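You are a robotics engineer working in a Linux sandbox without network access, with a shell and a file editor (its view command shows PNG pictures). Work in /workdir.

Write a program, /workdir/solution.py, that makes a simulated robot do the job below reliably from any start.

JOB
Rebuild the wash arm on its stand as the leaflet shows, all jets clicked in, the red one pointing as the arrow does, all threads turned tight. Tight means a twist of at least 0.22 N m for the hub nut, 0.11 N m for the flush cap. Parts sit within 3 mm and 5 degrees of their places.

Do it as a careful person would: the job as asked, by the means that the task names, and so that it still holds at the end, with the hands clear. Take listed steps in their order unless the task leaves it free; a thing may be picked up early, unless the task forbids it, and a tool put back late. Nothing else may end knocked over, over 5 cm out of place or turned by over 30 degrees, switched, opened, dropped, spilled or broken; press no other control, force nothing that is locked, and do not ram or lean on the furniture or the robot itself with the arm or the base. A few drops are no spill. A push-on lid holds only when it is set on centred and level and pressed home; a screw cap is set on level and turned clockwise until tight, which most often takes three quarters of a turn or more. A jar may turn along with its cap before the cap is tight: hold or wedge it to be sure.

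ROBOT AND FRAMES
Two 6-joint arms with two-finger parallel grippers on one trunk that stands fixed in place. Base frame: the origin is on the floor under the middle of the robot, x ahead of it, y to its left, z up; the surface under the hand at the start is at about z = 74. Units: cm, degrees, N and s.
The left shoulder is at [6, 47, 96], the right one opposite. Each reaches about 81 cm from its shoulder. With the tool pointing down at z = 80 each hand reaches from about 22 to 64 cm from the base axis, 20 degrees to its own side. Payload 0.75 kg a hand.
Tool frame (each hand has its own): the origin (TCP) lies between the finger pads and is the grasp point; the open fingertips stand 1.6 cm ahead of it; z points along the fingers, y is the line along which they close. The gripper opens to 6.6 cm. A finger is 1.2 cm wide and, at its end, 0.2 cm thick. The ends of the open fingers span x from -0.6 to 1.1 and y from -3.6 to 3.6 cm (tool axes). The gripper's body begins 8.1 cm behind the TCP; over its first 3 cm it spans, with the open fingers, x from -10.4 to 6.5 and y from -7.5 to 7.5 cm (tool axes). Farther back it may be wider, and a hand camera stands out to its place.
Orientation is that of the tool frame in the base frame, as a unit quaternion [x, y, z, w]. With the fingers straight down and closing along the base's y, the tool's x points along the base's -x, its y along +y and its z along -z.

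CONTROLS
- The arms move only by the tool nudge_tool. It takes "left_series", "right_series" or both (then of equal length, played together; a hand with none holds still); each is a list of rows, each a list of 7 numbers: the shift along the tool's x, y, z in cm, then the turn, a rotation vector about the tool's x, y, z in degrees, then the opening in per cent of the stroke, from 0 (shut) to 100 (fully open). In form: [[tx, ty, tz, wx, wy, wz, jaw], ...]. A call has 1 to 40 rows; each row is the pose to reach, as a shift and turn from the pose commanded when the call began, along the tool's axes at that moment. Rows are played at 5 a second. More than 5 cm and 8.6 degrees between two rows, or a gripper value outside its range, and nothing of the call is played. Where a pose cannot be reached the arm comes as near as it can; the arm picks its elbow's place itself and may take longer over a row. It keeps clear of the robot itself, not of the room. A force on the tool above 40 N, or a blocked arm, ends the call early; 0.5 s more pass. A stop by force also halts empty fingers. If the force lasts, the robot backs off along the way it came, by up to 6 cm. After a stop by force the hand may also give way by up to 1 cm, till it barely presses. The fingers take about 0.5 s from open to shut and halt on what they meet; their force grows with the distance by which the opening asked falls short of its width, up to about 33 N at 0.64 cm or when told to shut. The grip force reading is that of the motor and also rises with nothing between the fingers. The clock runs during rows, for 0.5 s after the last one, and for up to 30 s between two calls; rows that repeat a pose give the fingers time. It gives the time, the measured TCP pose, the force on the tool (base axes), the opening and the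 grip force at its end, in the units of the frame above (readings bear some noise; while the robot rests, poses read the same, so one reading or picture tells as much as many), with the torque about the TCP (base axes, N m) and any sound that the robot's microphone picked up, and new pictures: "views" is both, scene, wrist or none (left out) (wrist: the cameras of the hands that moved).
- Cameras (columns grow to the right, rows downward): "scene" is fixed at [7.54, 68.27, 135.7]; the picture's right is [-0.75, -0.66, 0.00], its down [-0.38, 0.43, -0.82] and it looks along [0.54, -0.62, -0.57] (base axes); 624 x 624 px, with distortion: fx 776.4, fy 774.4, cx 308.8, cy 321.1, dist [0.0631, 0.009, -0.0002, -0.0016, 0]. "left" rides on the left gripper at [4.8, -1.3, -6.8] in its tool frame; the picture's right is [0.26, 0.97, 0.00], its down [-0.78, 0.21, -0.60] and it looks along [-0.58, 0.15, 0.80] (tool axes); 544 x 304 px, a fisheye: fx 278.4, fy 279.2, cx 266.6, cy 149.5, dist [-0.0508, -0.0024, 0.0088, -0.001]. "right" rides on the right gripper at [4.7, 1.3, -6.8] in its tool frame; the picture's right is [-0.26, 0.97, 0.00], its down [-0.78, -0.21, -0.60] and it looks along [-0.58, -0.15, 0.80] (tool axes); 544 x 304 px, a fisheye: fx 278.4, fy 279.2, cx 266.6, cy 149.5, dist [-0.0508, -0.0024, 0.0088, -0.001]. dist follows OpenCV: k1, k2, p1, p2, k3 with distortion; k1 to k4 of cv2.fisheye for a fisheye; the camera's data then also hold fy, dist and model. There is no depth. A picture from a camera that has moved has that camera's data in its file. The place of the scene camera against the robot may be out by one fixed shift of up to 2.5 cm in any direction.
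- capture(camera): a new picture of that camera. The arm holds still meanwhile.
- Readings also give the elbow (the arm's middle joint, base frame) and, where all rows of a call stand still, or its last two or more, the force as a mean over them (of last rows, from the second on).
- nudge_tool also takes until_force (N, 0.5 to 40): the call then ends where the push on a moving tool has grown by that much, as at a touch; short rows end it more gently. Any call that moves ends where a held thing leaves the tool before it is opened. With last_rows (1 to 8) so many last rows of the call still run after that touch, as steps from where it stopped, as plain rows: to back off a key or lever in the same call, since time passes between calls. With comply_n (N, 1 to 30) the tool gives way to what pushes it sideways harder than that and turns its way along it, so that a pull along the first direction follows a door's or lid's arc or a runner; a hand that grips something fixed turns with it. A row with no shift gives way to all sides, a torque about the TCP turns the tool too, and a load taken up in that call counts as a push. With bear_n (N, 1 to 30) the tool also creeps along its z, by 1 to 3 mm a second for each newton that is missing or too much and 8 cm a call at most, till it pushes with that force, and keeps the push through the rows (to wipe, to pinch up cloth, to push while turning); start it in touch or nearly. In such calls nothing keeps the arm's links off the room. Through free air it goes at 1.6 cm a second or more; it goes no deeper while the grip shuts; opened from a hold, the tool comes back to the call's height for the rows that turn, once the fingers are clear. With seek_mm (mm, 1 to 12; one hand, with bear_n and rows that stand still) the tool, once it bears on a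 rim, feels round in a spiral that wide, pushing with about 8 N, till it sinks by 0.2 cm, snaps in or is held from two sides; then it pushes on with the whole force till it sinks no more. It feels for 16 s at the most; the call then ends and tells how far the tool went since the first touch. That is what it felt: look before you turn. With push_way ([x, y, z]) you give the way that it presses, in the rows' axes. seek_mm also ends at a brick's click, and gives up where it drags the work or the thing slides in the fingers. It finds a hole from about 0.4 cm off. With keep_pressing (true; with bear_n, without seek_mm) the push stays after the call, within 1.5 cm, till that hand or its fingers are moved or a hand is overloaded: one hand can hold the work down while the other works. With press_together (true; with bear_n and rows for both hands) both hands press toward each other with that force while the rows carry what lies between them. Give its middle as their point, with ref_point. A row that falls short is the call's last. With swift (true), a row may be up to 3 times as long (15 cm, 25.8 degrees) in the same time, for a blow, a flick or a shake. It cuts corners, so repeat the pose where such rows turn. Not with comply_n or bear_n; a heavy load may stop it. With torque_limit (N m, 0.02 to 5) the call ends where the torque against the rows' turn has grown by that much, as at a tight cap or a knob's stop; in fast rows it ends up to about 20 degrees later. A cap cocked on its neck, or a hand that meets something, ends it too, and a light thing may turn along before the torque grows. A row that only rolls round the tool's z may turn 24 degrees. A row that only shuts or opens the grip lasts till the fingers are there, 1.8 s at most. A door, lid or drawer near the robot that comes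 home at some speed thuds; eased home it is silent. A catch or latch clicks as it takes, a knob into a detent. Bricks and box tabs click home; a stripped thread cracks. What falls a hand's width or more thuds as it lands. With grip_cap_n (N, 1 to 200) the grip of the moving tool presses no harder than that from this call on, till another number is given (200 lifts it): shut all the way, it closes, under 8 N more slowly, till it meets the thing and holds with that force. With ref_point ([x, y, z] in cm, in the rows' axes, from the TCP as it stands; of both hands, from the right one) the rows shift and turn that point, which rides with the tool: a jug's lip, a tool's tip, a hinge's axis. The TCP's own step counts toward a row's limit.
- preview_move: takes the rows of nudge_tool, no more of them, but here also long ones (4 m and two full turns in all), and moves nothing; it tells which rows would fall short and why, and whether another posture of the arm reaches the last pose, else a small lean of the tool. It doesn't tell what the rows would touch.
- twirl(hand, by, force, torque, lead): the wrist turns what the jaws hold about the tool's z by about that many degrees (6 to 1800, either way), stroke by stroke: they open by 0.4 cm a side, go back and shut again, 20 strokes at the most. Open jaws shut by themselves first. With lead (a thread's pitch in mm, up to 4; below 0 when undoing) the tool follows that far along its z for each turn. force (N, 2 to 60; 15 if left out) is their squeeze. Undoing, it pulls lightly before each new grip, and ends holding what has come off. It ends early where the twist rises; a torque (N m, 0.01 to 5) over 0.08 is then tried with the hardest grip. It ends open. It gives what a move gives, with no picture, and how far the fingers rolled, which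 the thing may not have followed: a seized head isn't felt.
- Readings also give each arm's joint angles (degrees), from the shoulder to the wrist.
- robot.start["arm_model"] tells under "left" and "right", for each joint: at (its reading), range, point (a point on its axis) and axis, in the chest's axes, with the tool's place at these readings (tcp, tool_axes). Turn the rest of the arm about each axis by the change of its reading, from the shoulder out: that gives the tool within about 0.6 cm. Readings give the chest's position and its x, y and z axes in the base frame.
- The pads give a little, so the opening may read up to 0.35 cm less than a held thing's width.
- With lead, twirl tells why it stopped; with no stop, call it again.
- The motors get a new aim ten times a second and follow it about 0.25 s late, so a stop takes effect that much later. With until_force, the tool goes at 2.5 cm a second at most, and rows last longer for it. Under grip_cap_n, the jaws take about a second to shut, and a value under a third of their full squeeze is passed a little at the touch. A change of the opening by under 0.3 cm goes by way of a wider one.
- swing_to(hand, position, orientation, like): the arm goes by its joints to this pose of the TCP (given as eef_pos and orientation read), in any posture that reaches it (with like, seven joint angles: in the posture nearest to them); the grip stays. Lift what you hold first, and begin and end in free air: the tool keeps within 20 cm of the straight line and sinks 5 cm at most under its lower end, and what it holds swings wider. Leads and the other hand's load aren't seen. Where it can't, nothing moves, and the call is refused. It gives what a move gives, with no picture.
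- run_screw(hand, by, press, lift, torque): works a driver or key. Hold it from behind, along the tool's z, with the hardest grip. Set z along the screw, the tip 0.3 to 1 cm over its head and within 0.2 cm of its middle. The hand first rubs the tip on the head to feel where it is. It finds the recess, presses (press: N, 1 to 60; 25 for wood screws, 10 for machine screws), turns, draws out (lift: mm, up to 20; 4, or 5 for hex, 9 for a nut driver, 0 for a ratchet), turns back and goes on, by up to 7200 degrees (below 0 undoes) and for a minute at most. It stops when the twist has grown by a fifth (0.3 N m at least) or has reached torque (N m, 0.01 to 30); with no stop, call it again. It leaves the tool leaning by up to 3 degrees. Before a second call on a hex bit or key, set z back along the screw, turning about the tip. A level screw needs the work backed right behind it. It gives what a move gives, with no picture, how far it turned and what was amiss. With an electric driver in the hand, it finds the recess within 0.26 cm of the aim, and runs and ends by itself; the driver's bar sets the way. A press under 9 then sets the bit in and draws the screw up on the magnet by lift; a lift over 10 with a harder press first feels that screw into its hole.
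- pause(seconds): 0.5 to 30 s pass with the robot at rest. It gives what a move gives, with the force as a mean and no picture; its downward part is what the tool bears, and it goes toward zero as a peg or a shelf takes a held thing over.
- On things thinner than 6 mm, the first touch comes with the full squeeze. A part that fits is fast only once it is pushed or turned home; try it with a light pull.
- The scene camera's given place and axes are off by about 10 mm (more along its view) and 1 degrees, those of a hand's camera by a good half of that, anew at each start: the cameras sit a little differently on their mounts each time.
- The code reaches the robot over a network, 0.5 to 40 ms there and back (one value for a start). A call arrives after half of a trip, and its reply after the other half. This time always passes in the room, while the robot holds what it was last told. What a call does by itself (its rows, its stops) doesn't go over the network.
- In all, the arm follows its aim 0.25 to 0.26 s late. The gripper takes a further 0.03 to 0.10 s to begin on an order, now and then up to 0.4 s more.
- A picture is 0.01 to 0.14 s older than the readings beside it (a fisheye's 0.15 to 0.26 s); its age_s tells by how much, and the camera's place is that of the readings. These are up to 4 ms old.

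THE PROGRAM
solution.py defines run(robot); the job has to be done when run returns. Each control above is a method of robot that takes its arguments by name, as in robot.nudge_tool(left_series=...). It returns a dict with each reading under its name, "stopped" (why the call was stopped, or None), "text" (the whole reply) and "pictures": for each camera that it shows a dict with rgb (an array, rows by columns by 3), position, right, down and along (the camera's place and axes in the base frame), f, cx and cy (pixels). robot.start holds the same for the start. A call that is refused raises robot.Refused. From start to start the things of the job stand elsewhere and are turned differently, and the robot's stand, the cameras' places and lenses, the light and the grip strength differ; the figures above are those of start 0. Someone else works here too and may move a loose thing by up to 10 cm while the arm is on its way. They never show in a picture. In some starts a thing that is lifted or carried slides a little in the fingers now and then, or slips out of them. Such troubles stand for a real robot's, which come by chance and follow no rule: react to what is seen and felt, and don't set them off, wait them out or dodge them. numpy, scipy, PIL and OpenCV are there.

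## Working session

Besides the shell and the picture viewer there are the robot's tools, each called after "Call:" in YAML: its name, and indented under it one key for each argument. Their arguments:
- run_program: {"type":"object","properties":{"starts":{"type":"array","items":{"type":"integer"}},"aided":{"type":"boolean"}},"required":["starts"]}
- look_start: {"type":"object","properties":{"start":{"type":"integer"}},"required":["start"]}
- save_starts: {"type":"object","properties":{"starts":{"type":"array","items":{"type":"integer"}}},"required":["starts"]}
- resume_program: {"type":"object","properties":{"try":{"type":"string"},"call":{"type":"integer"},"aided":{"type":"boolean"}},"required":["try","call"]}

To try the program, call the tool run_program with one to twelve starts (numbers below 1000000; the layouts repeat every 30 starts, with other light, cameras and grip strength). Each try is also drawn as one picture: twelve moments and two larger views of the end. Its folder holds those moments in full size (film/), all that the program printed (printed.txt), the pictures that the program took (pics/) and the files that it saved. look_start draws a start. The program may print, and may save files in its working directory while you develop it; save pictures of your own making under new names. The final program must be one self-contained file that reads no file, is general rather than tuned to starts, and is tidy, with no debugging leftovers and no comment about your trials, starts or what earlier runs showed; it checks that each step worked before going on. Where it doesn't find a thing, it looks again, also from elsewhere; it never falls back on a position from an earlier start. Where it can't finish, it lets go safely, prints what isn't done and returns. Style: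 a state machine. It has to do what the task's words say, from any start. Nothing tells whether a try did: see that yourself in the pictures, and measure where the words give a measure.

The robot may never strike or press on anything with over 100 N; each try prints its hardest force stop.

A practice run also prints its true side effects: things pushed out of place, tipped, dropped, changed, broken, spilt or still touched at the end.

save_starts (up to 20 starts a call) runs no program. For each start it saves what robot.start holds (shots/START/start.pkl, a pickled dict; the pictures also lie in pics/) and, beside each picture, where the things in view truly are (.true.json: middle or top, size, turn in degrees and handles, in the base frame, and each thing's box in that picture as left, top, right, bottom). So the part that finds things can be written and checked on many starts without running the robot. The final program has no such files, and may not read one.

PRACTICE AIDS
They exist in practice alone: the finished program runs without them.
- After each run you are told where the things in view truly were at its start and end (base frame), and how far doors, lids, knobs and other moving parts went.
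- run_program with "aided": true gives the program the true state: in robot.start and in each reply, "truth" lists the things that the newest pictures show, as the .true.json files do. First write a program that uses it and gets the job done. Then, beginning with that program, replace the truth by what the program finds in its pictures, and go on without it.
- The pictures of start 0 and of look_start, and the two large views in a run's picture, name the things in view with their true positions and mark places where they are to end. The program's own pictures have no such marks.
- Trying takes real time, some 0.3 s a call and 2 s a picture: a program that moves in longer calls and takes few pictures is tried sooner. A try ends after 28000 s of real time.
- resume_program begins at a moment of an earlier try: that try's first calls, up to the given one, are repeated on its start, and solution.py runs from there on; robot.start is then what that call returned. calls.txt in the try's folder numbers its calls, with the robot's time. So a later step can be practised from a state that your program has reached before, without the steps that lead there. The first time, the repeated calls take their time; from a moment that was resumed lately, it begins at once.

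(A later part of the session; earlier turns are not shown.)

Call:
run_program:
  starts: [150,152,153,154,155,158,159,162,163,164,165,166]

```text
start 150: the program ran to its end; ended at 1524 s after 866 calls; force stops 0; side effects: none; picture: runs/035_start150/film.png
truly, at the start (base frame, cm): service stand middle [51.3, -6.2, 78.7], turned -89.0 degrees; bearing bush middle [63.8, 39.0, 76.0], turned -30.0 degrees; wash arm middle [57.5, 24.0, 77.1], turned 0.0 degrees; thrust washer middle [43.8, 36.6, 75.2], turned 54.0 degrees; hub nut middle [52.6, 39.4, 75.5], turned -23.0 degrees; flush cap middle [62.2, -23.3, 75.9], turned 132.0 degrees; flush cap middle [39.1, -8.2, 75.1], turned -34.0 degrees; spray jet middle [51.4, -22.3, 76.2], turned -136.0 degrees; spray jet middle [58.7, 0.8, 75.4], turned 151.0 degrees; spray jet middle [52.6, -30.8, 76.2], turned -141.0 degrees; spray jet middle [60.0, -35.8, 76.2], turned 38.0 degrees; spray jet middle [41.1, 2.9, 75.4], turned 17.0 degrees; drive jet middle [37.3, -1.5, 75.4], turned -27.0 degrees; jet board middle [52.0, -31.0, 74.9], turned -90.0 degrees; wash arm leaflet middle [77.7, -9.3, 87.3], turned -86.0 degrees; arm board middle [57.6, 29.0, 74.7], turned -90.0 degrees
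truly, at the end (base frame, cm): service stand middle [29.8, -4.2, 78.7], turned -84.0 degrees; wash arm middle [29.9, -4.3, 80.0], turned 96.0 degrees; thrust washer middle [29.8, -4.2, 81.5], turned 7.0 degrees; hub nut middle [29.8, -4.2, 82.9], turned -52.0 degrees; flush cap middle [31.3, -18.5, 81.3], turned 115.0 degrees; flush cap middle [28.5, 10.0, 81.2], turned -54.0 degrees; spray jet middle [30.6, -11.7, 80.7], turned -109.0 degrees; spray jet middle [29.2, 3.2, 80.7], turned 91.0 degrees; spray jet middle [30.9, -14.7, 80.7], turned -103.0 degrees; spray jet middle [30.3, -8.7, 80.7], turned 98.0 degrees; spray jet middle [29.4, 0.2, 80.7], turned 74.0 degrees; drive jet middle [29.3, 6.2, 80.6], turned 95.0 degrees; jet board middle [52.0, -31.0, 74.9], turned -90.0 degrees; arm board middle [57.6, 29.0, 74.7], turned -90.0 degrees

start 152: the program ran to its end; ended at 1624 s after 925 calls; force stops 0; side effects: none; picture: runs/035_start152/film.png
truly, at the start (base frame, cm): service stand middle [50.9, -4.8, 78.7], turned 41.0 degrees; bearing bush middle [35.3, 0.1, 75.5], turned -165.0 degrees; wash arm middle [58.4, 19.6, 76.9], turned -19.0 degrees; thrust washer middle [42.2, 22.1, 75.2], turned 8.0 degrees; hub nut middle [39.8, 33.9, 75.0], turned -60.0 degrees; flush cap middle [65.2, -45.1, 75.1], turned 3.0 degrees; flush cap middle [62.4, -18.8, 75.1], turned 53.0 degrees; spray jet middle [38.1, -33.3, 75.4], turned 60.0 degrees; spray jet middle [48.4, -55.2, 75.4], turned 1.0 degrees; spray jet middle [48.4, -28.3, 75.4], turned -165.0 degrees; spray jet middle [62.5, -23.4, 75.4], turned -29.0 degrees; spray jet middle [41.9, -19.4, 75.4], turned -112.0 degrees; drive jet middle [42.5, -26.6, 75.4], turned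 68.0 degrees; jet board middle [52.0, -41.0, 74.9], turned -90.0 degrees; arm board middle [57.0, 19.0, 74.7], turned -90.0 degrees
truly, at the end (base frame, cm): service stand middle [36.6, -1.1, 78.7], turned 44.0 degrees; bearing bush middle [36.6, -1.1, 78.9], turned -174.0 degrees; wash arm middle [36.7, -1.1, 80.0], turned 44.0 degrees; thrust washer middle [36.7, -1.1, 81.5], turned -19.0 degrees; hub nut middle [36.6, -1.1, 82.9], turned 28.0 degrees; flush cap middle [26.5, -11.1, 81.3], turned 70.0 degrees; flush cap middle [46.9, 8.9, 81.2], turned 156.0 degrees; spray jet middle [33.5, -4.3, 80.7], turned 89.0 degrees; spray jet middle [29.2, -8.5, 80.7], turned 68.0 degrees; spray jet middle [31.3, -6.4, 80.7], turned -139.0 degrees; spray jet middle [42.1, 4.1, 80.7], turned 1.0 degrees; spray jet middle [39.9, 2.0, 80.7], turned -90.0 degrees; drive jet middle [44.5, 5.9, 80.6], turned 42.0 degrees; jet board middle [52.0, -41.0, 74.9], turned -90.0 degrees; folded teal t-shirt middle [47.3, 77.6, 76.9], turned -89.0 degrees; folded teal t-shirt middle [49.0, 78.1, 74.9], turned -91.0 degrees

start 153: the program ran to its end; ended at 1581 s after 880 calls; force stops 0; side effects: none; picture: runs/035_start153/film.png
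truly, at the start (base frame, cm): service stand middle [40.7, -5.2, 78.7], turned 119.0 degrees; bearing bush middle [45.7, 20.5, 76.0], turned -148.0 degrees; wash arm middle [66.8, 23.3, 77.0], turned -178.0 degrees; thrust washer middle [50.3, 32.1, 75.2], turned 22.0 degrees; hub nut middle [62.0, 31.8, 75.8], turned 91.0 degrees; flush cap middle [55.1, -24.8, 75.9], turned -179.0 degrees; flush cap middle [47.9, -46.7, 75.1], turned 61.0 degrees; spray jet middle [53.9, 3.2, 75.4], turned 39.0 degrees; spray jet middle [53.1, -8.4, 75.4], turned -154.0 degrees; spray jet middle [55.1, -33.0, 76.2], turned -62.0 degrees; spray jet middle [68.9, -31.0, 75.4], turned -12.0 degrees; spray jet middle [53.2, -13.6, 75.4], turned 46.0 degrees; drive jet middle [35.4, -31.9, 75.4], turned 175.0 degrees; jet board middle [52.0, -31.0, 74.9], turned -90.0 degrees
truly, at the end (base frame, cm): service stand middle [33.7, -0.2, 78.7], turned 116.0 degrees; wash arm middle [33.6, -0.3, 80.0], turned 116.0 degrees; thrust washer middle [33.6, -0.3, 81.5], turned -16.0 degrees; hub nut middle [33.7, -0.2, 82.9], turned -29.0 degrees; flush cap middle [27.3, 12.5, 81.3], turned 5.0 degrees; flush cap middle [40.0, -13.1, 81.3], turned -126.0 degrees; spray jet middle [31.6, 3.7, 80.7], turned 42.0 degrees; spray jet middle [35.6, -4.4, 80.7], turned -154.0 degrees; spray jet middle [38.3, -9.7, 80.7], turned -34.0 degrees; spray jet middle [30.3, 6.4, 80.7], turned 0.0 degrees; spray jet middle [37.0, -7.1, 80.7], turned 68.0 degrees; drive jet middle [29.4, 9.3, 80.6], turned 116.0 degrees; jet board middle [52.0, -31.0, 74.9], turned -90.0 degrees; arm board middle [56.2, 30.7, 74.7], turned -89.0 degrees

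start 154: the program ran to its end; ended at 1590 s after 893 calls; force stops 0; side effects: none; picture: runs/035_start154/film.png
truly, at the start (base frame, cm): service stand middle [38.5, 1.8, 78.7], turned -176.0 degrees; bearing bush middle [47.7, 13.4, 75.5], turned -127.0 degrees; wash arm middle [64.8, 37.3, 76.5], turned -62.0 degrees; thrust washer middle [44.6, 19.3, 75.0], turned 101.0 degrees; hub nut middle [47.3, 43.0, 75.0], turned 154.0 degrees; flush cap middle [39.2, -9.8, 75.1], turned 152.0 degrees; flush cap middle [71.2, -30.4, 75.1], turned 177.0 degrees; spray jet middle [40.0, -33.7, 75.4], turned -160.0 degrees; spray jet middle [47.4, -20.2, 75.4], turned 75.0 degrees; spray jet middle [53.1, -25.2, 76.2], turned 125.0 degrees; spray jet middle [56.2, -20.7, 75.4], turned 9.0 degrees; spray jet middle [65.5, -34.7, 75.4], turned 113.0 degrees; drive jet middle [43.9, -15.6, 75.4], turned -158.0 degrees; jet board middle [52.0, -31.0, 74.9], turned -90.0 degrees
truly, at the end (base frame, cm): service stand middle [37.1, 10.1, 78.7], turned -174.0 degrees; bearing bush middle [37.1, 10.1, 78.9], turned -130.0 degrees; wash arm middle [37.1, 10.2, 80.0], turned -174.0 degrees; thrust washer middle [37.1, 10.1, 81.5], turned 79.0 degrees; hub nut middle [37.1, 10.1, 82.9], turned -109.0 degrees; flush cap middle [51.4, 11.6, 81.3], turned 5.0 degrees; flush cap middle [22.9, 8.7, 81.2], turned 44.0 degrees; spray jet middle [32.7, 9.7, 80.7], turned -77.0 degrees; spray jet middle [47.6, 11.3, 80.7], turned -114.0 degrees; spray jet middle [41.6, 10.6, 80.7], turned -131.0 degrees; spray jet middle [44.6, 11.0, 80.7], turned -160.0 degrees; spray jet middle [29.7, 9.4, 80.7], turned 168.0 degrees; drive jet middle [26.6, 9.6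, 80.6], turned -174.0 degrees; jet board middle [52.0, -31.0, 74.9], turned -90.0 degrees; arm board middle [57.0, 29.0, 74.7], turned -90.0 degrees

start 155: the program ran to its end; ended at 1740 s after 1023 calls; force stops 0; side effects: none; picture: runs/035_start155/film.png
truly, at the start (base frame, cm): service stand middle [37.4, -7.9, 78.7], turned -42.0 degrees; bearing bush middle [48.9, 33.9, 75.5], turned -2.0 degrees; wash arm middle [57.0, 14.0, 77.1], turned 0.0 degrees; thrust washer middle [63.6, 36.1, 74.4], turned 128.0 degrees; hub nut middle [64.3, 20.1, 75.8], turned 165.0 degrees; flush cap middle [49.4, -30.7, 75.5], turned -78.0 degrees; flush cap middle [33.5, -56.4, 75.1], turned -28.0 degrees; spray jet middle [46.7, -49.7, 76.2], turned -169.0 degrees; spray jet middle [59.1, -44.9, 76.2], turned 18.0 degrees; spray jet middle [62.4, -24.8, 75.4], turned -116.0 degrees; spray jet middle [51.9, -16.3, 75.4], turned 1.0 degrees; spray jet middle [59.7, -3.1, 75.4], turned -112.0 degrees; drive jet middle [64.5, -15.5, 75.4], turned 65.0 degrees; jet board middle [52.0, -41.0, 74.9], turned -90.0 degrees; arm board middle [57.0, 19.0, 74.7], turned -90.0 degrees; wash arm leaflet middle [80.6, -14.7, 87.3], turned -93.0 degrees
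truly, at the end (base frame, cm): service stand middle [35.5, -2.2, 78.7], turned -35.0 degrees; bearing bush middle [35.5, -2.2, 78.9], turned -40.0 degrees; wash arm middle [35.6, -2.3, 80.0], turned -35.0 degrees; thrust washer middle [35.6, -2.2, 81.5], turned 82.0 degrees; hub nut middle [35.5, -2.2, 82.9], turned -28.0 degrees; flush cap middle [23.9, 6.0, 81.3], turned -134.0 degrees; flush cap middle [47.2, -10.5, 81.2], turned 63.0 degrees; spray jet middle [39.2, -4.9, 80.7], turned -101.0 degrees; spray jet middle [41.7, -6.6, 80.7], turned -91.0 degrees; spray jet middle [31.9, 0.3, 80.7], turned -118.0 degrees; spray jet middle [29.4, 2.1, 80.7], turned 8.0 degrees; spray jet middle [27.0, 3.8, 80.7], turned -21.0 degrees; drive jet middle [43.9, -8.7, 80.6], turned -34.0 degrees; jet board middle [52.0, -41.0, 74.9], turned -90.0 degrees; arm board middle [57.0, 19.0, 74.7], turned -90.0 degrees

start 158: the program ran to its end; ended at 1757 s after 1084 calls; force stops 0; side effects: none; picture: runs/035_start158/film.png
truly, at the start (base frame, cm): service stand middle [36.4, -7.6, 78.7], turned -81.0 degrees; bearing bush middle [46.0, 39.3, 75.9], turned 159.0 degrees; wash arm middle [58.9, 11.2, 76.2], turned 90.0 degrees; thrust washer middle [39.3, 33.7, 74.8], turned 80.0 degrees; hub nut middle [49.1, 29.4, 75.8], turned -147.0 degrees; flush cap middle [49.5, -9.1, 75.1], turned -78.0 degrees; flush cap middle [29.9, -25.4, 75.1], turned 86.0 degrees; spray jet middle [53.7, -18.7, 74.8], turned -176.0 degrees; spray jet middle [40.3, -43.7, 75.4], turned 2.0 degrees; spray jet middle [51.0, -44.9, 75.4], turned 79.0 degrees; spray jet middle [52.9, -34.3, 76.2], turned -143.0 degrees; spray jet middle [65.7, -35.4, 75.4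], turned -11.0 degrees; drive jet middle [51.4, -15.0, 75.4], turned 117.0 degrees; jet board middle [52.0, -31.0, 74.9], turned -90.0 degrees; arm board middle [57.0, 29.0, 74.7], turned -90.0 degrees
truly, at the end (base frame, cm): service stand middle [30.0, -3.4, 78.7], turned -78.0 degrees; bearing bush middle [30.1, -3.4, 78.9], turned 79.0 degrees; wash arm middle [30.1, -3.5, 80.0], turned 102.0 degrees; thrust washer middle [30.1, -3.4, 81.5], turned 108.0 degrees; hub nut middle [30.0, -3.4, 82.9], turned -88.0 degrees; flush cap middle [27.1, 10.5, 81.2], turned 42.0 degrees; flush cap middle [33.1, -17.4, 81.3], turned -165.0 degrees; spray jet middle [28.5, 3.9, 80.7], turned 172.0 degrees; spray jet middle [31.1, -7.9, 80.7], turned 49.0 degrees; spray jet middle [32.3, -13.7, 80.7], turned 127.0 degrees; spray jet middle [31.7, -10.8, 80.7], turned -103.0 degrees; spray jet middle [29.2, 0.9, 80.7], turned -154.0 degrees; drive jet middle [28.3, 6.9, 80.6], turned 103.0 degrees; jet board middle [52.0, -31.0, 74.9], turned -90.0 degrees; arm board middle [57.0, 29.0, 74.7], turned -90.0 degrees

start 159: the program ran to its end; ended at 1415 s after 790 calls; force stops 0; side effects: none; picture: runs/035_start159/film.png
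truly, at the start (base frame, cm): service stand middle [44.1, -9.2, 78.7], turned -34.0 degrees; bearing bush middle [62.5, 21.2, 76.3], turned 111.0 degrees; wash arm middle [39.4, 28.7, 76.5], turned -45.0 degrees; thrust washer middle [68.8, 25.2, 75.2], turned 58.0 degrees; hub nut middle [56.9, 34.5, 75.0], turned -142.0 degrees; flush cap middle [35.3, -24.1, 75.1], turned 1.0 degrees; flush cap middle [50.0, -43.6, 75.9], turned -151.0 degrees; spray jet middle [50.0, -26.4, 75.4], turned 49.0 degrees; spray jet middle [52.1, -54.2, 74.8], turned -4.0 degrees; spray jet middle [62.6, -21.4, 75.4], turned -89.0 degrees; spray jet middle [39.5, -32.3, 75.4], turned 116.0 degrees; spray jet middle [44.5, -54.5, 75.4], turned 51.0 degrees; drive jet middle [68.4, -38.4, 75.4], turned 122.0 degrees; jet board middle [52.0, -41.0, 74.9], turned -90.0 degrees; arm board middle [54.8, 19.3, 74.7], turned -90.0 degrees
truly, at the end (base frame, cm): service stand middle [36.8, -1.0, 78.7], turned -35.0 degrees; bearing bush middle [36.8, -1.0, 78.9], turned 78.0 degrees; wash arm middle [36.8, -1.0, 80.0], turned 145.0 degrees; thrust washer middle [36.8, -1.0, 81.5], turned 20.0 degrees; hub nut middle [36.8, -1.0, 82.9], turned 155.0 degrees; flush cap middle [25.0, 7.1, 81.3], turned 71.0 degrees; flush cap middle [48.6, -9.1, 81.3], turned 134.0 degrees; spray jet middle [40.5, -3.5, 80.7], turned 77.0 degrees; spray jet middle [30.6, 3.3, 80.7], turned 103.0 degrees; spray jet middle [33.1, 1.6, 80.7], turned -88.0 degrees; spray jet middle [43.0, -5.3, 80.7], turned 137.0 degrees; spray jet middle [45.4, -7.0, 80.7], turned 103.0 degrees; drive jet middle [28.4, 5.3, 80.6], turned 144.0 degrees; jet board middle [52.0, -41.0, 74.9], turned -90.0 degrees; arm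 board middle [54.8, 19.3, 74.7], turned -90.0 degrees

start 162: the program ran to its end; ended at 1486 s after 832 calls; force stops 0; side effects: none; picture: runs/035_start162/film.png
truly, at the start (base frame, cm): service stand middle [41.7, 0.5, 78.7], turned 1.0 degrees; bearing bush middle [29.7, 13.7, 75.5], turned -148.0 degrees; wash arm middle [71.9, 26.4, 76.5], turned 10.0 degrees; thrust washer middle [42.5, 27.7, 75.0], turned -94.0 degrees; hub nut middle [39.8, 34.1, 75.0], turned 176.0 degrees; flush cap middle [64.4, -37.1, 75.3], turned 84.0 degrees; flush cap middle [61.9, -20.5, 75.1], turned 102.0 degrees; spray jet middle [43.5, -26.3, 75.4], turned -25.0 degrees; spray jet middle [48.4, -21.7, 75.4], turned -177.0 degrees; spray jet middle [38.7, -32.0, 75.4], turned 40.0 degrees; spray jet middle [50.6, -25.2, 75.4], turned 178.0 degrees; spray jet middle [47.6, -49.1, 75.4], turned 102.0 degrees; drive jet middle [38.2, -42.8, 75.4], turned -14.0 degrees; jet board middle [52.0, -36.0, 74.9], turned -90.0 degrees
truly, at the end (base frame, cm): service stand middle [36.0, -9.8, 78.7], turned -5.0 degrees; bearing bush middle [36.0, -9.8, 78.9], turned -132.0 degrees; wash arm middle [36.0, -9.7, 80.0], turned -5.0 degrees; thrust washer middle [36.0, -9.8, 81.5], turned 11.0 degrees; hub nut middle [36.0, -9.8, 82.9], turned 171.0 degrees; flush cap middle [50.3, -11.0, 81.2], turned 149.0 degrees; flush cap middle [21.8, -8.5, 81.3], turned -126.0 degrees; spray jet middle [43.5, -10.4, 80.7], turned -16.0 degrees; spray jet middle [40.5, -10.1, 80.7], turned -171.0 degrees; spray jet middle [28.6, -9.1, 80.7], turned 65.0 degrees; spray jet middle [31.5, -9.3, 80.7], turned -136.0 degrees; spray jet middle [25.6, -8.8,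 80.7], turned 144.0 degrees; drive jet middle [46.5, -11.1, 80.6], turned -3.0 degrees; jet board middle [52.0, -36.0, 74.9], turned -90.0 degrees; arm board middle [59.5, 25.9, 74.7], turned -90.0 degrees

start 163: the program ran to its end; ended at 2018 s after 1161 calls; force stops 0; side effects: none; picture: runs/035_start163/film.png
truly, at the start (base frame, cm): service stand middle [56.0, 5.0, 78.7], turned -57.0 degrees; bearing bush middle [39.4, 33.5, 76.1], turned -56.0 degrees; wash arm middle [71.4, 26.8, 76.8], turned 19.0 degrees; thrust washer middle [63.0, 36.6, 75.2], turned 26.0 degrees; hub nut middle [48.7, 36.7, 75.8], turned -106.0 degrees; flush cap middle [43.7, -14.8, 75.1], turned 27.0 degrees; flush cap middle [54.6, -16.0, 75.1], turned -82.0 degrees; spray jet middle [66.7, -33.2, 75.4], turned 24.0 degrees; spray jet middle [38.0, -3.6, 75.4], turned -161.0 degrees; spray jet middle [37.1, -9.2, 75.4], turned -86.0 degrees; spray jet middle [51.0, -29.2, 76.2], turned 113.0 degrees; drive jet middle [56.8, -43.5, 75.2], turned 144.0 degrees; jet board middle [52.0, -31.0, 74.9], turned -90.0 degrees; arm board middle [56.9, 29.4, 74.7], turned -88.0 degrees
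truly, at the end (base frame, cm): service stand middle [38.2, 3.3, 78.7], turned -62.0 degrees; bearing bush middle [38.2, 3.3, 78.9], turned -2.0 degrees; wash arm middle [38.3, 3.3, 80.0], turned -62.0 degrees; thrust washer middle [38.2, 3.4, 81.5], turned -13.0 degrees; hub nut middle [38.2, 3.3, 82.9], turned -78.0 degrees; flush cap middle [31.5, 15.9, 81.3], turned 128.0 degrees; flush cap middle [45.1, -9.3, 81.2], turned -122.0 degrees; spray jet middle [41.8, -3.3, 80.7], turned 58.0 degrees; spray jet middle [34.7, 9.9, 80.7], turned -94.0 degrees; spray jet middle [36.1, 7.2, 80.7], turned -105.0 degrees; spray jet middle [40.4, -0.7, 80.7], turned -177.0 degrees; spray jet middle [33.3, 12.5, 80.7], turned 78.0 degrees; drive jet middle [42.9, -6.2, 80.6], turned -61.0 degrees; jet board middle [52.0, -31.0, 74.9], turned -90.0 degrees; arm board middle [56.9, 29.4, 74.7], turned -88.0 degrees

start 164: the program ran to its end; ended at 1593 s after 885 calls; force stops 0; side effects: none; picture: runs/035_start164/film.png
truly, at the start (base frame, cm): service stand middle [47.2, 5.0, 78.7], turned -93.0 degrees; bearing bush middle [67.1, 37.4, 76.3], turned 0.0 degrees; wash arm middle [57.0, 24.0, 77.1], turned 0.0 degrees; thrust washer middle [35.3, 18.2, 74.4], turned -114.0 degrees; hub nut middle [47.9, 41.5, 75.0], turned -125.0 degrees; flush cap middle [40.1, -10.0, 75.1], turned 92.0 degrees; flush cap middle [59.7, -23.9, 75.9], turned -92.0 degrees; spray jet middle [48.5, -16.7, 75.4], turned -126.0 degrees; spray jet middle [54.0, -17.7, 75.4], turned -140.0 degrees; spray jet middle [62.0, -43.6, 75.4], turned -99.0 degrees; spray jet middle [67.1, -27.8, 75.4], turned 39.0 degrees; spray jet middle [59.4, -13.0, 75.4],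 turned -83.0 degrees; drive jet middle [40.6, -37.0, 75.6], turned -101.0 degrees; jet board middle [52.0, -31.0, 74.9], turned -90.0 degrees; arm board middle [57.0, 29.0, 74.7], turned -90.0 degrees
truly, at the end (base frame, cm): service stand middle [28.3, -4.4, 78.7], turned -103.0 degrees; wash arm middle [28.4, -4.5, 80.0], turned -103.0 degrees; thrust washer middle [28.4, -4.4, 81.5], turned -142.0 degrees; hub nut middle [28.3, -4.4, 82.9], turned -101.0 degrees; flush cap middle [31.6, 9.5, 81.3], turned -43.0 degrees; flush cap middle [25.1, -18.4, 81.2], turned 156.0 degrees; spray jet middle [30.8, 5.8, 80.7], turned 50.0 degrees; spray jet middle [27.4, -8.8, 80.7], turned -99.0 degrees; spray jet middle [29.4, -0.1, 80.7], turned -41.0 degrees; spray jet middle [26.7, -11.8, 80.7], turned -70.0 degrees; spray jet middle [30.1, 2.9, 80.7], turned -43.0 degrees; drive jet middle [25.6, -14.6, 80.6], turned -101.0 degrees; jet board middle [52.0, -31.0, 74.9], turned -90.0 degrees; arm board middle [57.0, 29.0, 74.7], turned -90.0 degrees

start 165: the program ran to its end; ended at 1671 s after 972 calls; force stops 0; side effects: none; picture: runs/035_start165/film.png
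truly, at the start (base frame, cm): service stand middle [55.2, 4.4, 78.7], turned 74.0 degrees; bearing bush middle [54.4, 45.8, 75.5], turned 27.0 degrees; wash arm middle [46.2, 35.8, 76.6], turned -87.0 degrees; thrust washer middle [33.0, 12.8, 74.4], turned 147.0 degrees; hub nut middle [71.1, 20.7, 75.8], turned -91.0 degrees; flush cap middle [42.0, -41.3, 75.5], turned -51.0 degrees; flush cap middle [57.0, -30.6, 75.9], turned -54.0 degrees; spray jet middle [56.0, -39.1, 76.2], turned -87.0 degrees; spray jet middle [57.3, -43.9, 75.4], turned 103.0 degrees; spray jet middle [59.1, -22.3, 76.2], turned 124.0 degrees; spray jet middle [35.2, -37.6, 75.4], turned -102.0 degrees; spray jet middle [44.7, -2.1, 75.4], turned 179.0 degrees; drive jet middle [55.4, -12.1, 75.4], turned 122.0 degrees; jet board middle [52.0, -31.0, 74.9], turned -90.0 degrees; arm board middle [57.0, 29.0, 74.7], turned -90.0 degrees; wash arm leaflet middle [79.1, -5.7, 87.3], turned -85.0 degrees
truly, at the end (base frame, cm): service stand middle [32.2, -3.3, 78.7], turned 80.0 degrees; wash arm middle [32.3, -3.2, 80.0], turned 79.0 degrees; thrust washer middle [32.2, -3.2, 81.5], turned -174.0 degrees; hub nut middle [32.2, -3.3, 82.9], turned 108.0 degrees; flush cap middle [34.9, 10.9, 81.3], turned 120.0 degrees; flush cap middle [29.7, -17.2, 81.3], turned 131.0 degrees; spray jet middle [31.5, -7.6, 80.7], turned -40.0 degrees; spray jet middle [33.7, 4.2, 80.7], turned 31.0 degrees; spray jet middle [33.1, 1.2, 80.7], turned 164.0 degrees; spray jet middle [30.9, -10.6, 80.7], turned -66.0 degrees; spray jet middle [30.4, -13.5, 80.7], turned -43.0 degrees; drive jet middle [34.6, 7.1, 80.6], turned 79.0 degrees; jet board middle [52.0, -31.0, 74.9], turned -90.0 degrees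; arm board middle [57.0, 29.0, 74.7], turned -90.0 degrees

start 166: the program ran to its end; ended at 3560 s after 2255 calls; force stops 0; side effects: none; picture: runs/035_start166/film.png
truly, at the start (base frame, cm): service stand middle [58.7, -7.5, 78.7], turned 88.0 degrees; bearing bush middle [72.5, 30.2, 76.3], turned 109.0 degrees; wash arm middle [45.2, 41.2, 75.7], turned 6.0 degrees; thrust washer middle [51.1, 20.9, 75.1], turned 164.0 degrees; hub nut middle [54.4, 9.4, 75.0], turned 133.0 degrees; flush cap middle [48.1, -9.2, 75.1], turned -68.0 degrees; flush cap middle [58.5, -24.2, 75.9], turned -15.0 degrees; spray jet middle [56.8, -43.8, 74.8], turned -13.0 degrees; spray jet middle [68.2, -39.4, 75.4], turned 151.0 degrees; spray jet middle [44.4, -21.9, 75.4], turned -49.0 degrees; spray jet middle [50.9, -22.5, 76.2], turned -92.0 degrees; spray jet middle [46.8, -27.6, 76.2], turned -1.0 degrees; drive jet middle [40.7, 0.0, 75.4], turned 149.0 degrees; jet board middle [57.0, -31.0, 74.9], turned -90.0 degrees
truly, at the end (base frame, cm): service stand middle [30.4, -3.4, 78.7], turned 96.0 degrees; wash arm middle [30.4, -3.4, 80.0], turned -84.0 degrees; thrust washer middle [30.4, -3.4, 81.5], turned 135.0 degrees; hub nut middle [30.4, -3.4, 82.9], turned 34.0 degrees; flush cap middle [28.9, 10.8, 81.3], turned 167.0 degrees; flush cap middle [31.9, -17.6, 81.3], turned 67.0 degrees; spray jet middle [43.8, -12.9, 75.5], turned -135.0 degrees; spray jet middle [36.3, -34.1, 75.5], turned 132.0 degrees; spray jet middle [29.3, 7.0, 80.7], turned 2.0 degrees; spray jet middle [29.6, 4.0, 80.7], turned 85.0 degrees; spray jet middle [29.9, 1.1, 80.7], turned 38.0 degrees; drive jet middle [39.7, 32.9, 74.7], turned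 -174.0 degrees; jet board middle [57.0, -31.0, 74.9], turned -90.0 degrees; arm board middle [62.3, 30.5, 74.7], turned -88.0 degrees
```

```bash
cd /workdir
for d in runs/035_*; do echo "== $d $(grep -c 'heard: snap' $d/out.txt) snaps"; grep -n "^[a-zA-Z]\|heard: [^s]\|Error\|\] press_home" $d/out.txt | cut -c1-120; done
```

```text
== runs/035_start150 6 snaps
69:bearing bush, drag: the stand isn't where it was
566:cpu 119.0 calls 866 time 1524.4
== runs/035_start152 6 snaps
533:[894 t=1554.8] press_home drive jet 10.5 l 05:34:00
560:cpu 154.6 calls 925 time 1624.3
== runs/035_start153 6 snaps
105:thrust washer, pick: the left arm was stopped: stopped in row 9 (left hand): the held thing left the tool; the comma
299:flush cap, pick: the flush cap isn't where it was
476:[757 t=1360.7] press_home spray jet 4.5 l 05:30:01
514:[811 t=1456.7] press_home spray jet 7.5 l 05:32:08
570:cpu 116.7 calls 880 time 1580.9
== runs/035_start154 6 snaps
87:wash arm, insert: the wash arm doesn't show between the fingers
599:cpu 123.1 calls 893 time 1590.2
== runs/035_start155 6 snaps
503:spray jet, pick: the spray jet isn't where it was
654:cpu 117.3 calls 1023 time 1739.8
== runs/035_start158 6 snaps
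523:spray jet, insert: the stand isn't where it was
622:spray jet, pick: the spray jet isn't where it was
734:cpu 120.0 calls 1084 time 1757.1
== runs/035_start159 6 snaps
530:cpu 114.9 calls 790 time 1415.3
== runs/035_start162 6 snaps
227:flush cap, pick: the flush cap isn't where it was
562:cpu 118.9 calls 832 time 1485.8
== runs/035_start163 6 snaps
308:flush cap, insert: the stand isn't where it was
337:flush cap, insert: the stand isn't where it was
356:flush cap, pick: the flush cap isn't where it was
672:drive jet, pick: the drive jet isn't where it was
744:cpu 132.3 calls 1161 time 2018.0
== runs/035_start164 6 snaps
115:wash arm, insert: the stand isn't where it was
252:flush cap, pick: the flush cap isn't where it was
514:[810 t=1460.3] press_home spray jet 7.5 r 05:33:24
577:cpu 118.2 calls 885 time 1592.5
== runs/035_start165 6 snaps
602:cpu 122.2 calls 972 time 1671.4
== runs/035_start166 4 snaps
43:bearing bush, pick: the drive jet isn't where it was
98:bearing bush, pick: the bearing bush isn't where it was
176:wash arm, insert: the wash arm doesn't show between the fingers
188:wash arm, pick: the wash arm isn't where it was
220:wash arm, insert: the stand isn't where it was
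427:flush cap, insert: the stand isn't where it was
456:flush cap, insert: the stand isn't where it was
882:spray jet, insert: the spray jet can't be fitted as it is held
993:spray jet, insert: the spray jet doesn't go on
1005:spray jet, pick: the spray jet isn't where it was
1130:     heard: pop
1141:spray jet, insert: row 1 steps farther than a row can; nothing moved
1153:spray jet, pick: the spray jet isn't where it was
1220:spray jet, insert: the stand isn't where it was
1249:spray jet, insert: the stand isn't where it was
1278:spray jet, insert: the stand isn't where it was
1418:spray jet, insert: the spray jet doesn't go on
1430:spray jet, pick: the spray jet isn't where it was
1435:cpu 213.2 calls 2254 time 3560.1
```

```bash
cd /workdir; sed -n '850,1000p' runs/035_start166/out.txt | cut -c1-140
```

```text
    #1330 stand 0.63 d [-0.04  0.09 -0.13] z 73.98 dyaw 0.1 tilt 0.5
    land n4 miss [0.   0.09 0.24]
    #1336 held 0.48 [ 0.63 -0.04  2.64] d [ 0.06  0.02 -0.11] [-0.3  2.2  0.1]
    #1336 stand 0.63 d [ 0.06 -0.1   0.16] z 74.15 dyaw -0.1 tilt 0.3
    sink miss [-0.02 -0.27 -0.51]
    land n4 miss [0.05 0.07 0.05]
    #1344 held 0.56 [ 0.56 -0.04  2.73] d [-0.07 -0.01  0.1 ] [ 0.2 -2.7 -0. ]
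    #1344 stand 0.67 d [-0.05  0.07 -0.16] z 73.99 dyaw 0.1 tilt 0.4
    land n4 miss [ 0.    0.02 -0.06]
    #1350 held 0.53 [ 0.55 -0.04  2.74] d [-0.01 -0.    0.01] [ 0.2 -0.4  0. ]
    #1350 stand 0.66 d [-0.01  0.01 -0.  ] z 73.99 dyaw -0.0 tilt 0.5
    sink miss [-0.12 -0.11 -0.21]
[1351 t=2182.0] click spray jet -10.5 r 05:48:10
     heard: snap
    press 5 [28.66  6.57 81.92] True 1
    press 4 [28.68  6.59 81.9 ] True 1
    grip 3.74 -> 3.74 [28.9   6.33 81.71] snap
[1354 t=2185.7] check spray jet -10.5 r 05:48:18
    #1357 stand 0.70 d [ 0.05 -0.01  0.07] z 74.06 dyaw 0.0 tilt 0.4
    #1357 on seat spray jet -10.5 0.71 [-0.07  0.08  0.13] tilt 0.3 yaw -0.1
[1357 t=2188.8] choose spray jet -10.5 r 05:48:23
[1357 t=2188.8] plan_fitting spray jet -7.5 r 05:48:23
    plan right spray jet [ 50.67 -22.67  76.01] tilt 0 lean 0 cost 0.6 open 3.2 q [ 29.  45.  76.  -0.  59. -11.] insert  cpu 1.6
[1357 t=2188.8] pick spray jet -7.5 r 05:48:24
    #1360 part 0.59/0.63 d [0.08 0.05 0.  ] tilt 0.3
    land n1 miss [-0.02 -0.01  0.15]
    #1364 part 0.44/0.57 d [0.01 0.01 0.  ] tilt 1.5
    sink miss [0.15 0.14 0.21]
    grip 0.00 -> 1.44 [ 50.89 -22.48  77.13] 
    #1368 held 0.47 [ 0.43 -0.01  2.5 ] d [ 0.27 -0.01  0.01] [-0.4  9.4  0.2]
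    #1371 held 0.60 [0.57 0.03 1.85] d [ 0.14  0.04 -0.65] [  0.6 -10.8  -2.7]
[1371 t=2210.4] insert spray jet -7.5 r 05:48:48
spray jet, insert: the spray jet can't be fitted as it is held
[1371 t=2210.4] recover spray jet -7.5 r 05:48:48
[1373 t=2215.2] put_down spray jet -7.5 r 05:48:54
    #1376 held 0.62 [0.57 0.05 1.85] d [ 0.    0.02 -0.  ] [-0.3 -0.   0. ]
    land n2 miss [ 0.01  0.06 -0.03]
    sink miss [-0.02  0.04 -0.66]
    grip 3.74 -> 3.71 [ 44.97 -14.58  76.26] 
[1382 t=2228.2] choose spray jet -7.5 r 05:49:12
[1382 t=2228.2] plan_fitting spray jet -7.5 r 05:49:12
    plan right spray jet [ 44.5  -15.    75.37] tilt 0 lean 0 cost 0.0 open 3.2 q [40. 45. 79. -0. 57. -0.] insert  cpu 1.6
[1382 t=2228.2] pick spray jet -7.5 r 05:49:13
    #1385 part 0.64/0.68 d [0.45 0.16 0.  ] tilt 0.1
    land n2 miss [ 0.04 -0.01  0.09]
    #1390 part 0.59/0.66 d [-0.06 -0.    0.  ] tilt 1.0
    sink miss [0.29 0.2  0.3 ]
    land n3 miss [-0.06  0.17 -0.14]
    #1397 part 0.60/0.66 d [ 0. -0.  0.] tilt 1.8
    sink miss [ 0.12  0.27 -0.04]
    land n1 miss [ 0.05 -0.04 -0.06]
    sink miss [ 0.05 -0.06 -0.08]
    grip 0.00 -> 1.45 [ 45.1  -14.55  76.65] 
    #1404 held 0.52 [ 0.48 -0.04  2.67] d [ 0.19 -0.04  0.  ] [0.1 3.4 0. ]
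    #1407 held 0.64 [0.65 0.04 2.24] d [ 0.17  0.08 -0.43] [ 0.1 -4.   2.8]
[1407 t=2261.1] insert spray jet -7.5 r 05:49:47
    #1410 held 0.63 [0.65 0.05 2.23] d [ 0.    0.01 -0.  ] [-0.2  0.  -0. ]
    #1410 stand 0.65 d [ 0.19  0.21 -0.13] z 73.87 dyaw -0.1 tilt 0.3
    land n4 miss [-0.17  0.07 -0.19]
    #1417 held 0.56 [0.66 0.06 2.24] d [0.01 0.01 0.01] [-0.2  0.5 -0. ]
    #1417 stand 0.59 d [-0.01  0.04  0.08] z 73.95 dyaw -0.2 tilt 0.2
    land n4 miss [-0.16 -0.05 -0.12]
    #1423 held 0.57 [0.66 0.06 2.24] d [-0.  0. -0.] [-0.1 -0.1 -0. ]
    #1423 stand 0.59 d [-0.01  0.06  0.02] z 73.97 dyaw -0.0 tilt 0.3
    land n4 miss [-0.02 -0.04 -0.09]
    #1429 held 0.57 [0.66 0.07 2.24] d [-0.    0.01 -0.  ] [ 0. -0.  0.]
    #1429 stand 0.61 d [ 0.   -0.03 -0.01] z 73.97 dyaw -0.0 tilt 0.2
    land n4 miss [-0.05  0.12 -0.09]
    #1435 held 0.56 [0.65 0.07 2.23] d [-0.01  0.   -0.01] [-0.1 -0.3 -0. ]
    #1435 stand 0.61 d [-0.02  0.01 -0.01] z 73.96 dyaw 0.0 tilt 0.3
    sink miss [-0.12 -0.07 -0.93]
    land n4 miss [0.14 0.16 0.36]
    #1443 held 0.51 [0.67 0.04 2.37] d [ 0.18  0.02 -0.16] [-0.4  7.   0. ]
    #1443 stand 0.58 d [ 0.04  0.   -0.01] z 73.95 dyaw -0.1 tilt 0.2
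    land n2 miss [-0.03 -0.01  0.06]
    #1447 held 0.62 [0.8  0.07 2.08] d [ 0.14  0.03 -0.29] [ 0.8 -2.4  3.4]
    #1447 stand 0.54 d [-0.01 -0.03  0.03] z 73.98 dyaw 0.1 tilt 0.4
    land n4 miss [ 0.02  0.   -0.16]
    #1453 held 0.62 [0.79 0.07 2.07] d [-0.01 -0.   -0.01] [ 0.  -0.4 -0. ]
    #1453 stand 0.58 d [ 0.02  0.   -0.06] z 73.92 dyaw 0.1 tilt 0.3
    sink miss [-0.   -0.2  -1.13]
    land n4 miss [ 0.05 -0.    0.3 ]
    #1461 held 0.64 [0.91 0.12 2.04] d [ 0.29  0.09 -0.34] [-0.5  2.9  7. ]
    #1461 stand 0.55 d [-0.02 -0.    0.01] z 73.93 dyaw -0.0 tilt 0.3
    land n4 miss [-0.2   0.05 -0.18]
    #1467 held 0.59 [0.86 0.09 1.97] d [-0.05 -0.02 -0.07] [ 0.7 -2.4 -0.1]
    #1467 stand 0.57 d [ 0.01 -0.    0.06] z 73.99 dyaw 0.2 tilt 0.2
    land n4 miss [-0.23 -0.05 -0.16]
    #1473 held 0.60 [0.85 0.09 1.92] d [-0.01 -0.   -0.05] [ 0.2 -0.6  0. ]
    #1473 stand 0.57 d [-0.02  0.02 -0.03] z 73.96 dyaw 0.0 tilt 0.2
    land n4 miss [-0.15  0.03 -0.24]
    #1479 held 0.61 [0.85 0.06 1.92] d [ 0.01 -0.03 -0.  ] [ 0.7  0.4 -0.2]
    #1479 stand 0.58 d [-0.01  0.02 -0.01] z 73.95 dyaw -0.3 tilt 0.3
    sink miss [-0.2  -0.21 -1.09]
    land n4 miss [0.32 0.32 0.13]
    #1487 held 0.60 [0.99 0.07 1.83] d [ 0.31  0.06 -0.4 ] [-0.   5.4  4.9]
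    #1487 stand 0.62 d [ 0.01 -0.03  0.  ] z 73.95 dyaw -0.1 tilt 0.3
    land n4 miss [-0.09  0.05 -0.21]
    #1493 held 0.52 [0.98 0.08 1.81] d [-0.02  0.01 -0.02] [-0.1 -0.9  0.1]
    #1493 stand 0.61 d [-0.04  0.02  0.05] z 74.00 dyaw 0.1 tilt 0.3
    land n4 miss [-0.1  -0.05 -0.17]
    #1499 held 0.51 [0.94 0.1  1.75] d [-0.04  0.02 -0.06] [-0.  -1.8  0.2]
    #1499 stand 0.60 d [ 0.01 -0.02 -0.  ] z 74.00 dyaw 0.1 tilt 0.2
    land n4 miss [-0.01  0.22  0.46]
    #1505 held 0.58 [0.97 0.09 1.8 ] d [ 0.02 -0.01  0.05] [-0.1  1.6 -0.1]
    #1505 stand 0.57 d [ 0.01 -0.01 -0.05] z 73.95 dyaw 0.0 tilt 0.1
    sink miss [-0.01  0.21 -0.49]
    land n4 miss [-0.03 -0.17 -0.25]
    #1513 held 0.54 [0.96 0.1  1.79] d [-0.01  0.01 -0.01] [-0.1 -0.5  0.1]
    #1513 stand 0.58 d [0.02 0.03 0.05] z 74.00 dyaw 0.1 tilt 0.2
    land n4 miss [-0.09 -0.01 -0.18]
    #1519 held 0.62 [0.99 0.07 1.83] d [ 0.03 -0.03  0.04] [ 0.4  1.7 -0.3]
    #1519 stand 0.59 d [-0.01  0.    0.01] z 74.01 dyaw -0.1 tilt 0.3
    land n4 miss [-0.13 -0.02 -0.1 ]
    #1525 held 0.64 [1.   0.04 1.82] d [ 0.02 -0.03 -0.  ] [ 0.6  1.2 -0.3]
    #1525 stand 0.55 d [-0.02 -0.   -0.01] z 74.00 dyaw 0.0 tilt 0.3
    land n4 miss [0.24 0.15 0.57]
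    #1531 held 0.59 [0.98 0.04 1.8 ] d [-0.02  0.   -0.03] [ 0.  -1.2  0. ]
    #1531 stand 0.63 d [ 0.01  0.03 -0.05] z 73.95 dyaw -0.2 tilt 0.5
    sink miss [ 0.19  0.14 -0.47]
    land n4 miss [-0.19  0.12 -0.21]
    #1539 held 0.62 [1.   0.01 1.81] d [ 0.02 -0.03  0.01] [ 0.8  1.1 -0.3]
    #1539 stand 0.56 d [ 0.01 -0.04  0.07] z 74.02 dyaw 0.2 tilt 0.2
    land n4 miss [ 0.1   0.04 -0.11]
    #1545 held 0.57 [1.01 0.03 1.82] d [0.01 0.02 0.01] [-0.6  0.3  0.2]
    #1545 stand 0.59 d [-0.01  0.   -0.03] z 73.99 dyaw -0.1 tilt 0.3
    land n4 miss [-0.05 -0.03 -0.11]
    #1551 held 0.61 [1.04 0.03 1.81] d [ 0.04  0.   -0.01] [-0.3  2.5  0. ]
    #1551 stand 0.57 d [ 0.   -0.01  0.02] z 74.00 dyaw 0.0 tilt 0.3
    sink miss [ 0.   -0.16 -1.05]
    land n4 miss [0.1  0.13 0.25]
    #1559 held 0.64 [1.06 0.04 1.8 ] d [ 0.2   0.06 -0.36] [1.3 0.5 5.8]
    #1559 stand 0.61 d [-0.    0.05 -0.01] z 74.00 dyaw -0.1 tilt 0.5
    land n4 miss [ 0.04 -0.17 -0.09]
    #1565 held 0.61 [1.06 0.03 1.79] d [-0.01 -0.01 -0.01] [ 0.1 -0.3 -0.1]
    #1565 stand 0.58 d [-0.   -0.    0.03] z 74.03 dyaw 0.1 tilt 0.2
    land n4 miss [ 0.18 -0.21 -0.07]
    #1571 held 0.61 [1.07 0.05 1.8 ] d [0.01 0.01 0.01] [-0.3  0.5  0.1]
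    #1571 stand 0.58 d [0.   0.01 0.01] z 74.04 dyaw -0.0 tilt 0.2
    land n4 miss [-0.11 -0.08 -0.08]
    #1577 held 0.61 [1.07 0.05 1.8 ] d [0.   0.01 0.  ] [-0.1 -0.   0.1]
    #1577 stand 0.57 d [-0.03 -0.01 -0.04] z 74.00 dyaw -0.0 tilt 0.3
    sink miss [-0.13 -0.23 -1.01]
spray jet, insert: the spray jet doesn't go on
[1579 t=2503.7] recover spray jet -7.5 r 05:56:07
[1581 t=2507.4] put_down spray jet -7.5 r 05:56:10
    #1584 held 0.68 [1.06 0.04 1.81] d [ 0.18  0.04 -0.35] [1.3 0.  4.3]
    land n2 miss [ 0.09 -0.06  0.01]
    sink miss [-0.12 -0.26 -0.63]
    grip 3.74 -> 3.73 [ 43.71 -12.83  76.45] 
[1590 t=2523.0] choose spray jet -7.5 r 05:56:23
```

```bash
cd /workdir; cat sh.py; python3 sh.py 035_start166 1364 1368 1371 1404 1407 1435 1447 1577; sed -n '815,850p' runs/035_start166/out.txt | cut -c1-140
```

```text
import sys,glob,cv2
from tools import grid,save
run=sys.argv[1]; d=glob.glob(f'runs/{run}')[-1]; ims=[]
for n in sys.argv[2:]:
    f=sorted(glob.glob(f'{d}/dbg/{int(n):04d}_*'))[-1]; im=cv2.imread(f)[...,::-1].copy()
    if len(sys.argv)>4: im=im[40:560,200:900].copy()
    cv2.putText(im,n,(5,25),0,.8,(255,255,0),2); ims.append(im)
save('a',grid(ims,2 if len(ims)>2 else 1))
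    land n4 miss [-0.01 -0.12  0.14]
    #1267 held 0.54 [ 0.57 -0.02  2.7 ] d [-0.02 -0.01 -0.01] [ 0.3 -0.7  0. ]
    #1267 stand 0.62 d [0.   0.02 0.01] z 74.10 dyaw 0.0 tilt 0.5
    land n4 miss [ 0.02 -0.22 -0.32]
    #1273 held 0.55 [ 0.56 -0.02  2.7 ] d [-0.01  0.    0.  ] [-0.2 -0.4 -0. ]
    #1273 stand 0.66 d [ 0.    0.03 -0.02] z 74.07 dyaw -0.0 tilt 0.5
    land n4 miss [0.3  0.12 0.05]
    #1279 held 0.64 [0.74 0.05 2.33] d [ 0.18  0.06 -0.37] [-0.1  0.5  5.6]
    #1279 stand 0.65 d [-0.02 -0.04 -0.02] z 74.05 dyaw 0.0 tilt 0.6
    sink miss [ 0.03 -0.27 -0.92]
    land n1 miss [-0.05  0.02 -0.07]
    #1284 held 0.53 [ 0.64 -0.01  2.58] d [ 0.06 -0.01 -0.04] [ 0.4  2.2 -0. ]
    #1284 stand 0.63 d [0.02 0.01 0.03] z 74.08 dyaw -0.0 tilt 0.6
    sink miss [-0.03 -0.16 -0.67]
    land n4 miss [-0.32  0.22  0.38]
    #1292 held 0.48 [ 0.68 -0.01  2.67] d [0.08 0.01 0.01] [-0.4  2.9  0. ]
    #1292 stand 0.61 d [ 0.   -0.02  0.02] z 74.11 dyaw 0.1 tilt 0.4
    land n4 miss [-0.36  0.26  0.38]
    #1298 held 0.47 [0.67 0.01 2.66] d [-0.01  0.03 -0.01] [-0.5 -0.2  0.1]
    #1298 stand 0.67 d [-0.02  0.1  -0.07] z 74.04 dyaw 0.3 tilt 0.4
    land n4 miss [ 0.34 -0.08  0.25]
    #1304 held 0.48 [ 0.58 -0.01  2.73] d [-0.09 -0.03  0.07] [-0.  -3.4 -0.1]
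    #1304 stand 0.60 d [ 0.08 -0.    0.02] z 74.06 dyaw -0.1 tilt 0.5
    land n4 miss [-0.04 -0.08 -0.18]
    #1310 held 0.51 [ 0.55 -0.02  2.76] d [-0.03 -0.01  0.02] [ 0.7 -1.1  0. ]
    #1310 stand 0.63 d [-0.07 -0.11  0.04] z 74.09 dyaw -0.3 tilt 0.5
    sink miss [-0.05 -0.1  -0.49]
    land n4 miss [-0.1  -0.06  0.02]
    #1318 held 0.51 [ 0.55 -0.05  2.76] d [-0.   -0.03 -0.  ] [ 0.7 -0.  -0. ]
    #1318 stand 0.65 d [-0.04  0.04 -0.14] z 73.96 dyaw 0.1 tilt 0.5
    land n4 miss [-0.1   0.03 -0.13]
    #1324 held 0.47 [ 0.63 -0.04  2.65] d [ 0.08  0.02 -0.1 ] [-0.3  2.7  0.1]
    #1324 stand 0.63 d [ 0.05 -0.04  0.16] z 74.12 dyaw -0.1 tilt 0.3
    land n4 miss [-0.17 -0.08 -0.22]
    #1330 held 0.50 [ 0.56 -0.05  2.75] d [-0.06 -0.02  0.1 ] [ 0.2 -2.5 -0. ]
    #1330 stand 0.63 d [-0.04  0.09 -0.13] z 73.98 dyaw 0.1 tilt 0.5
```

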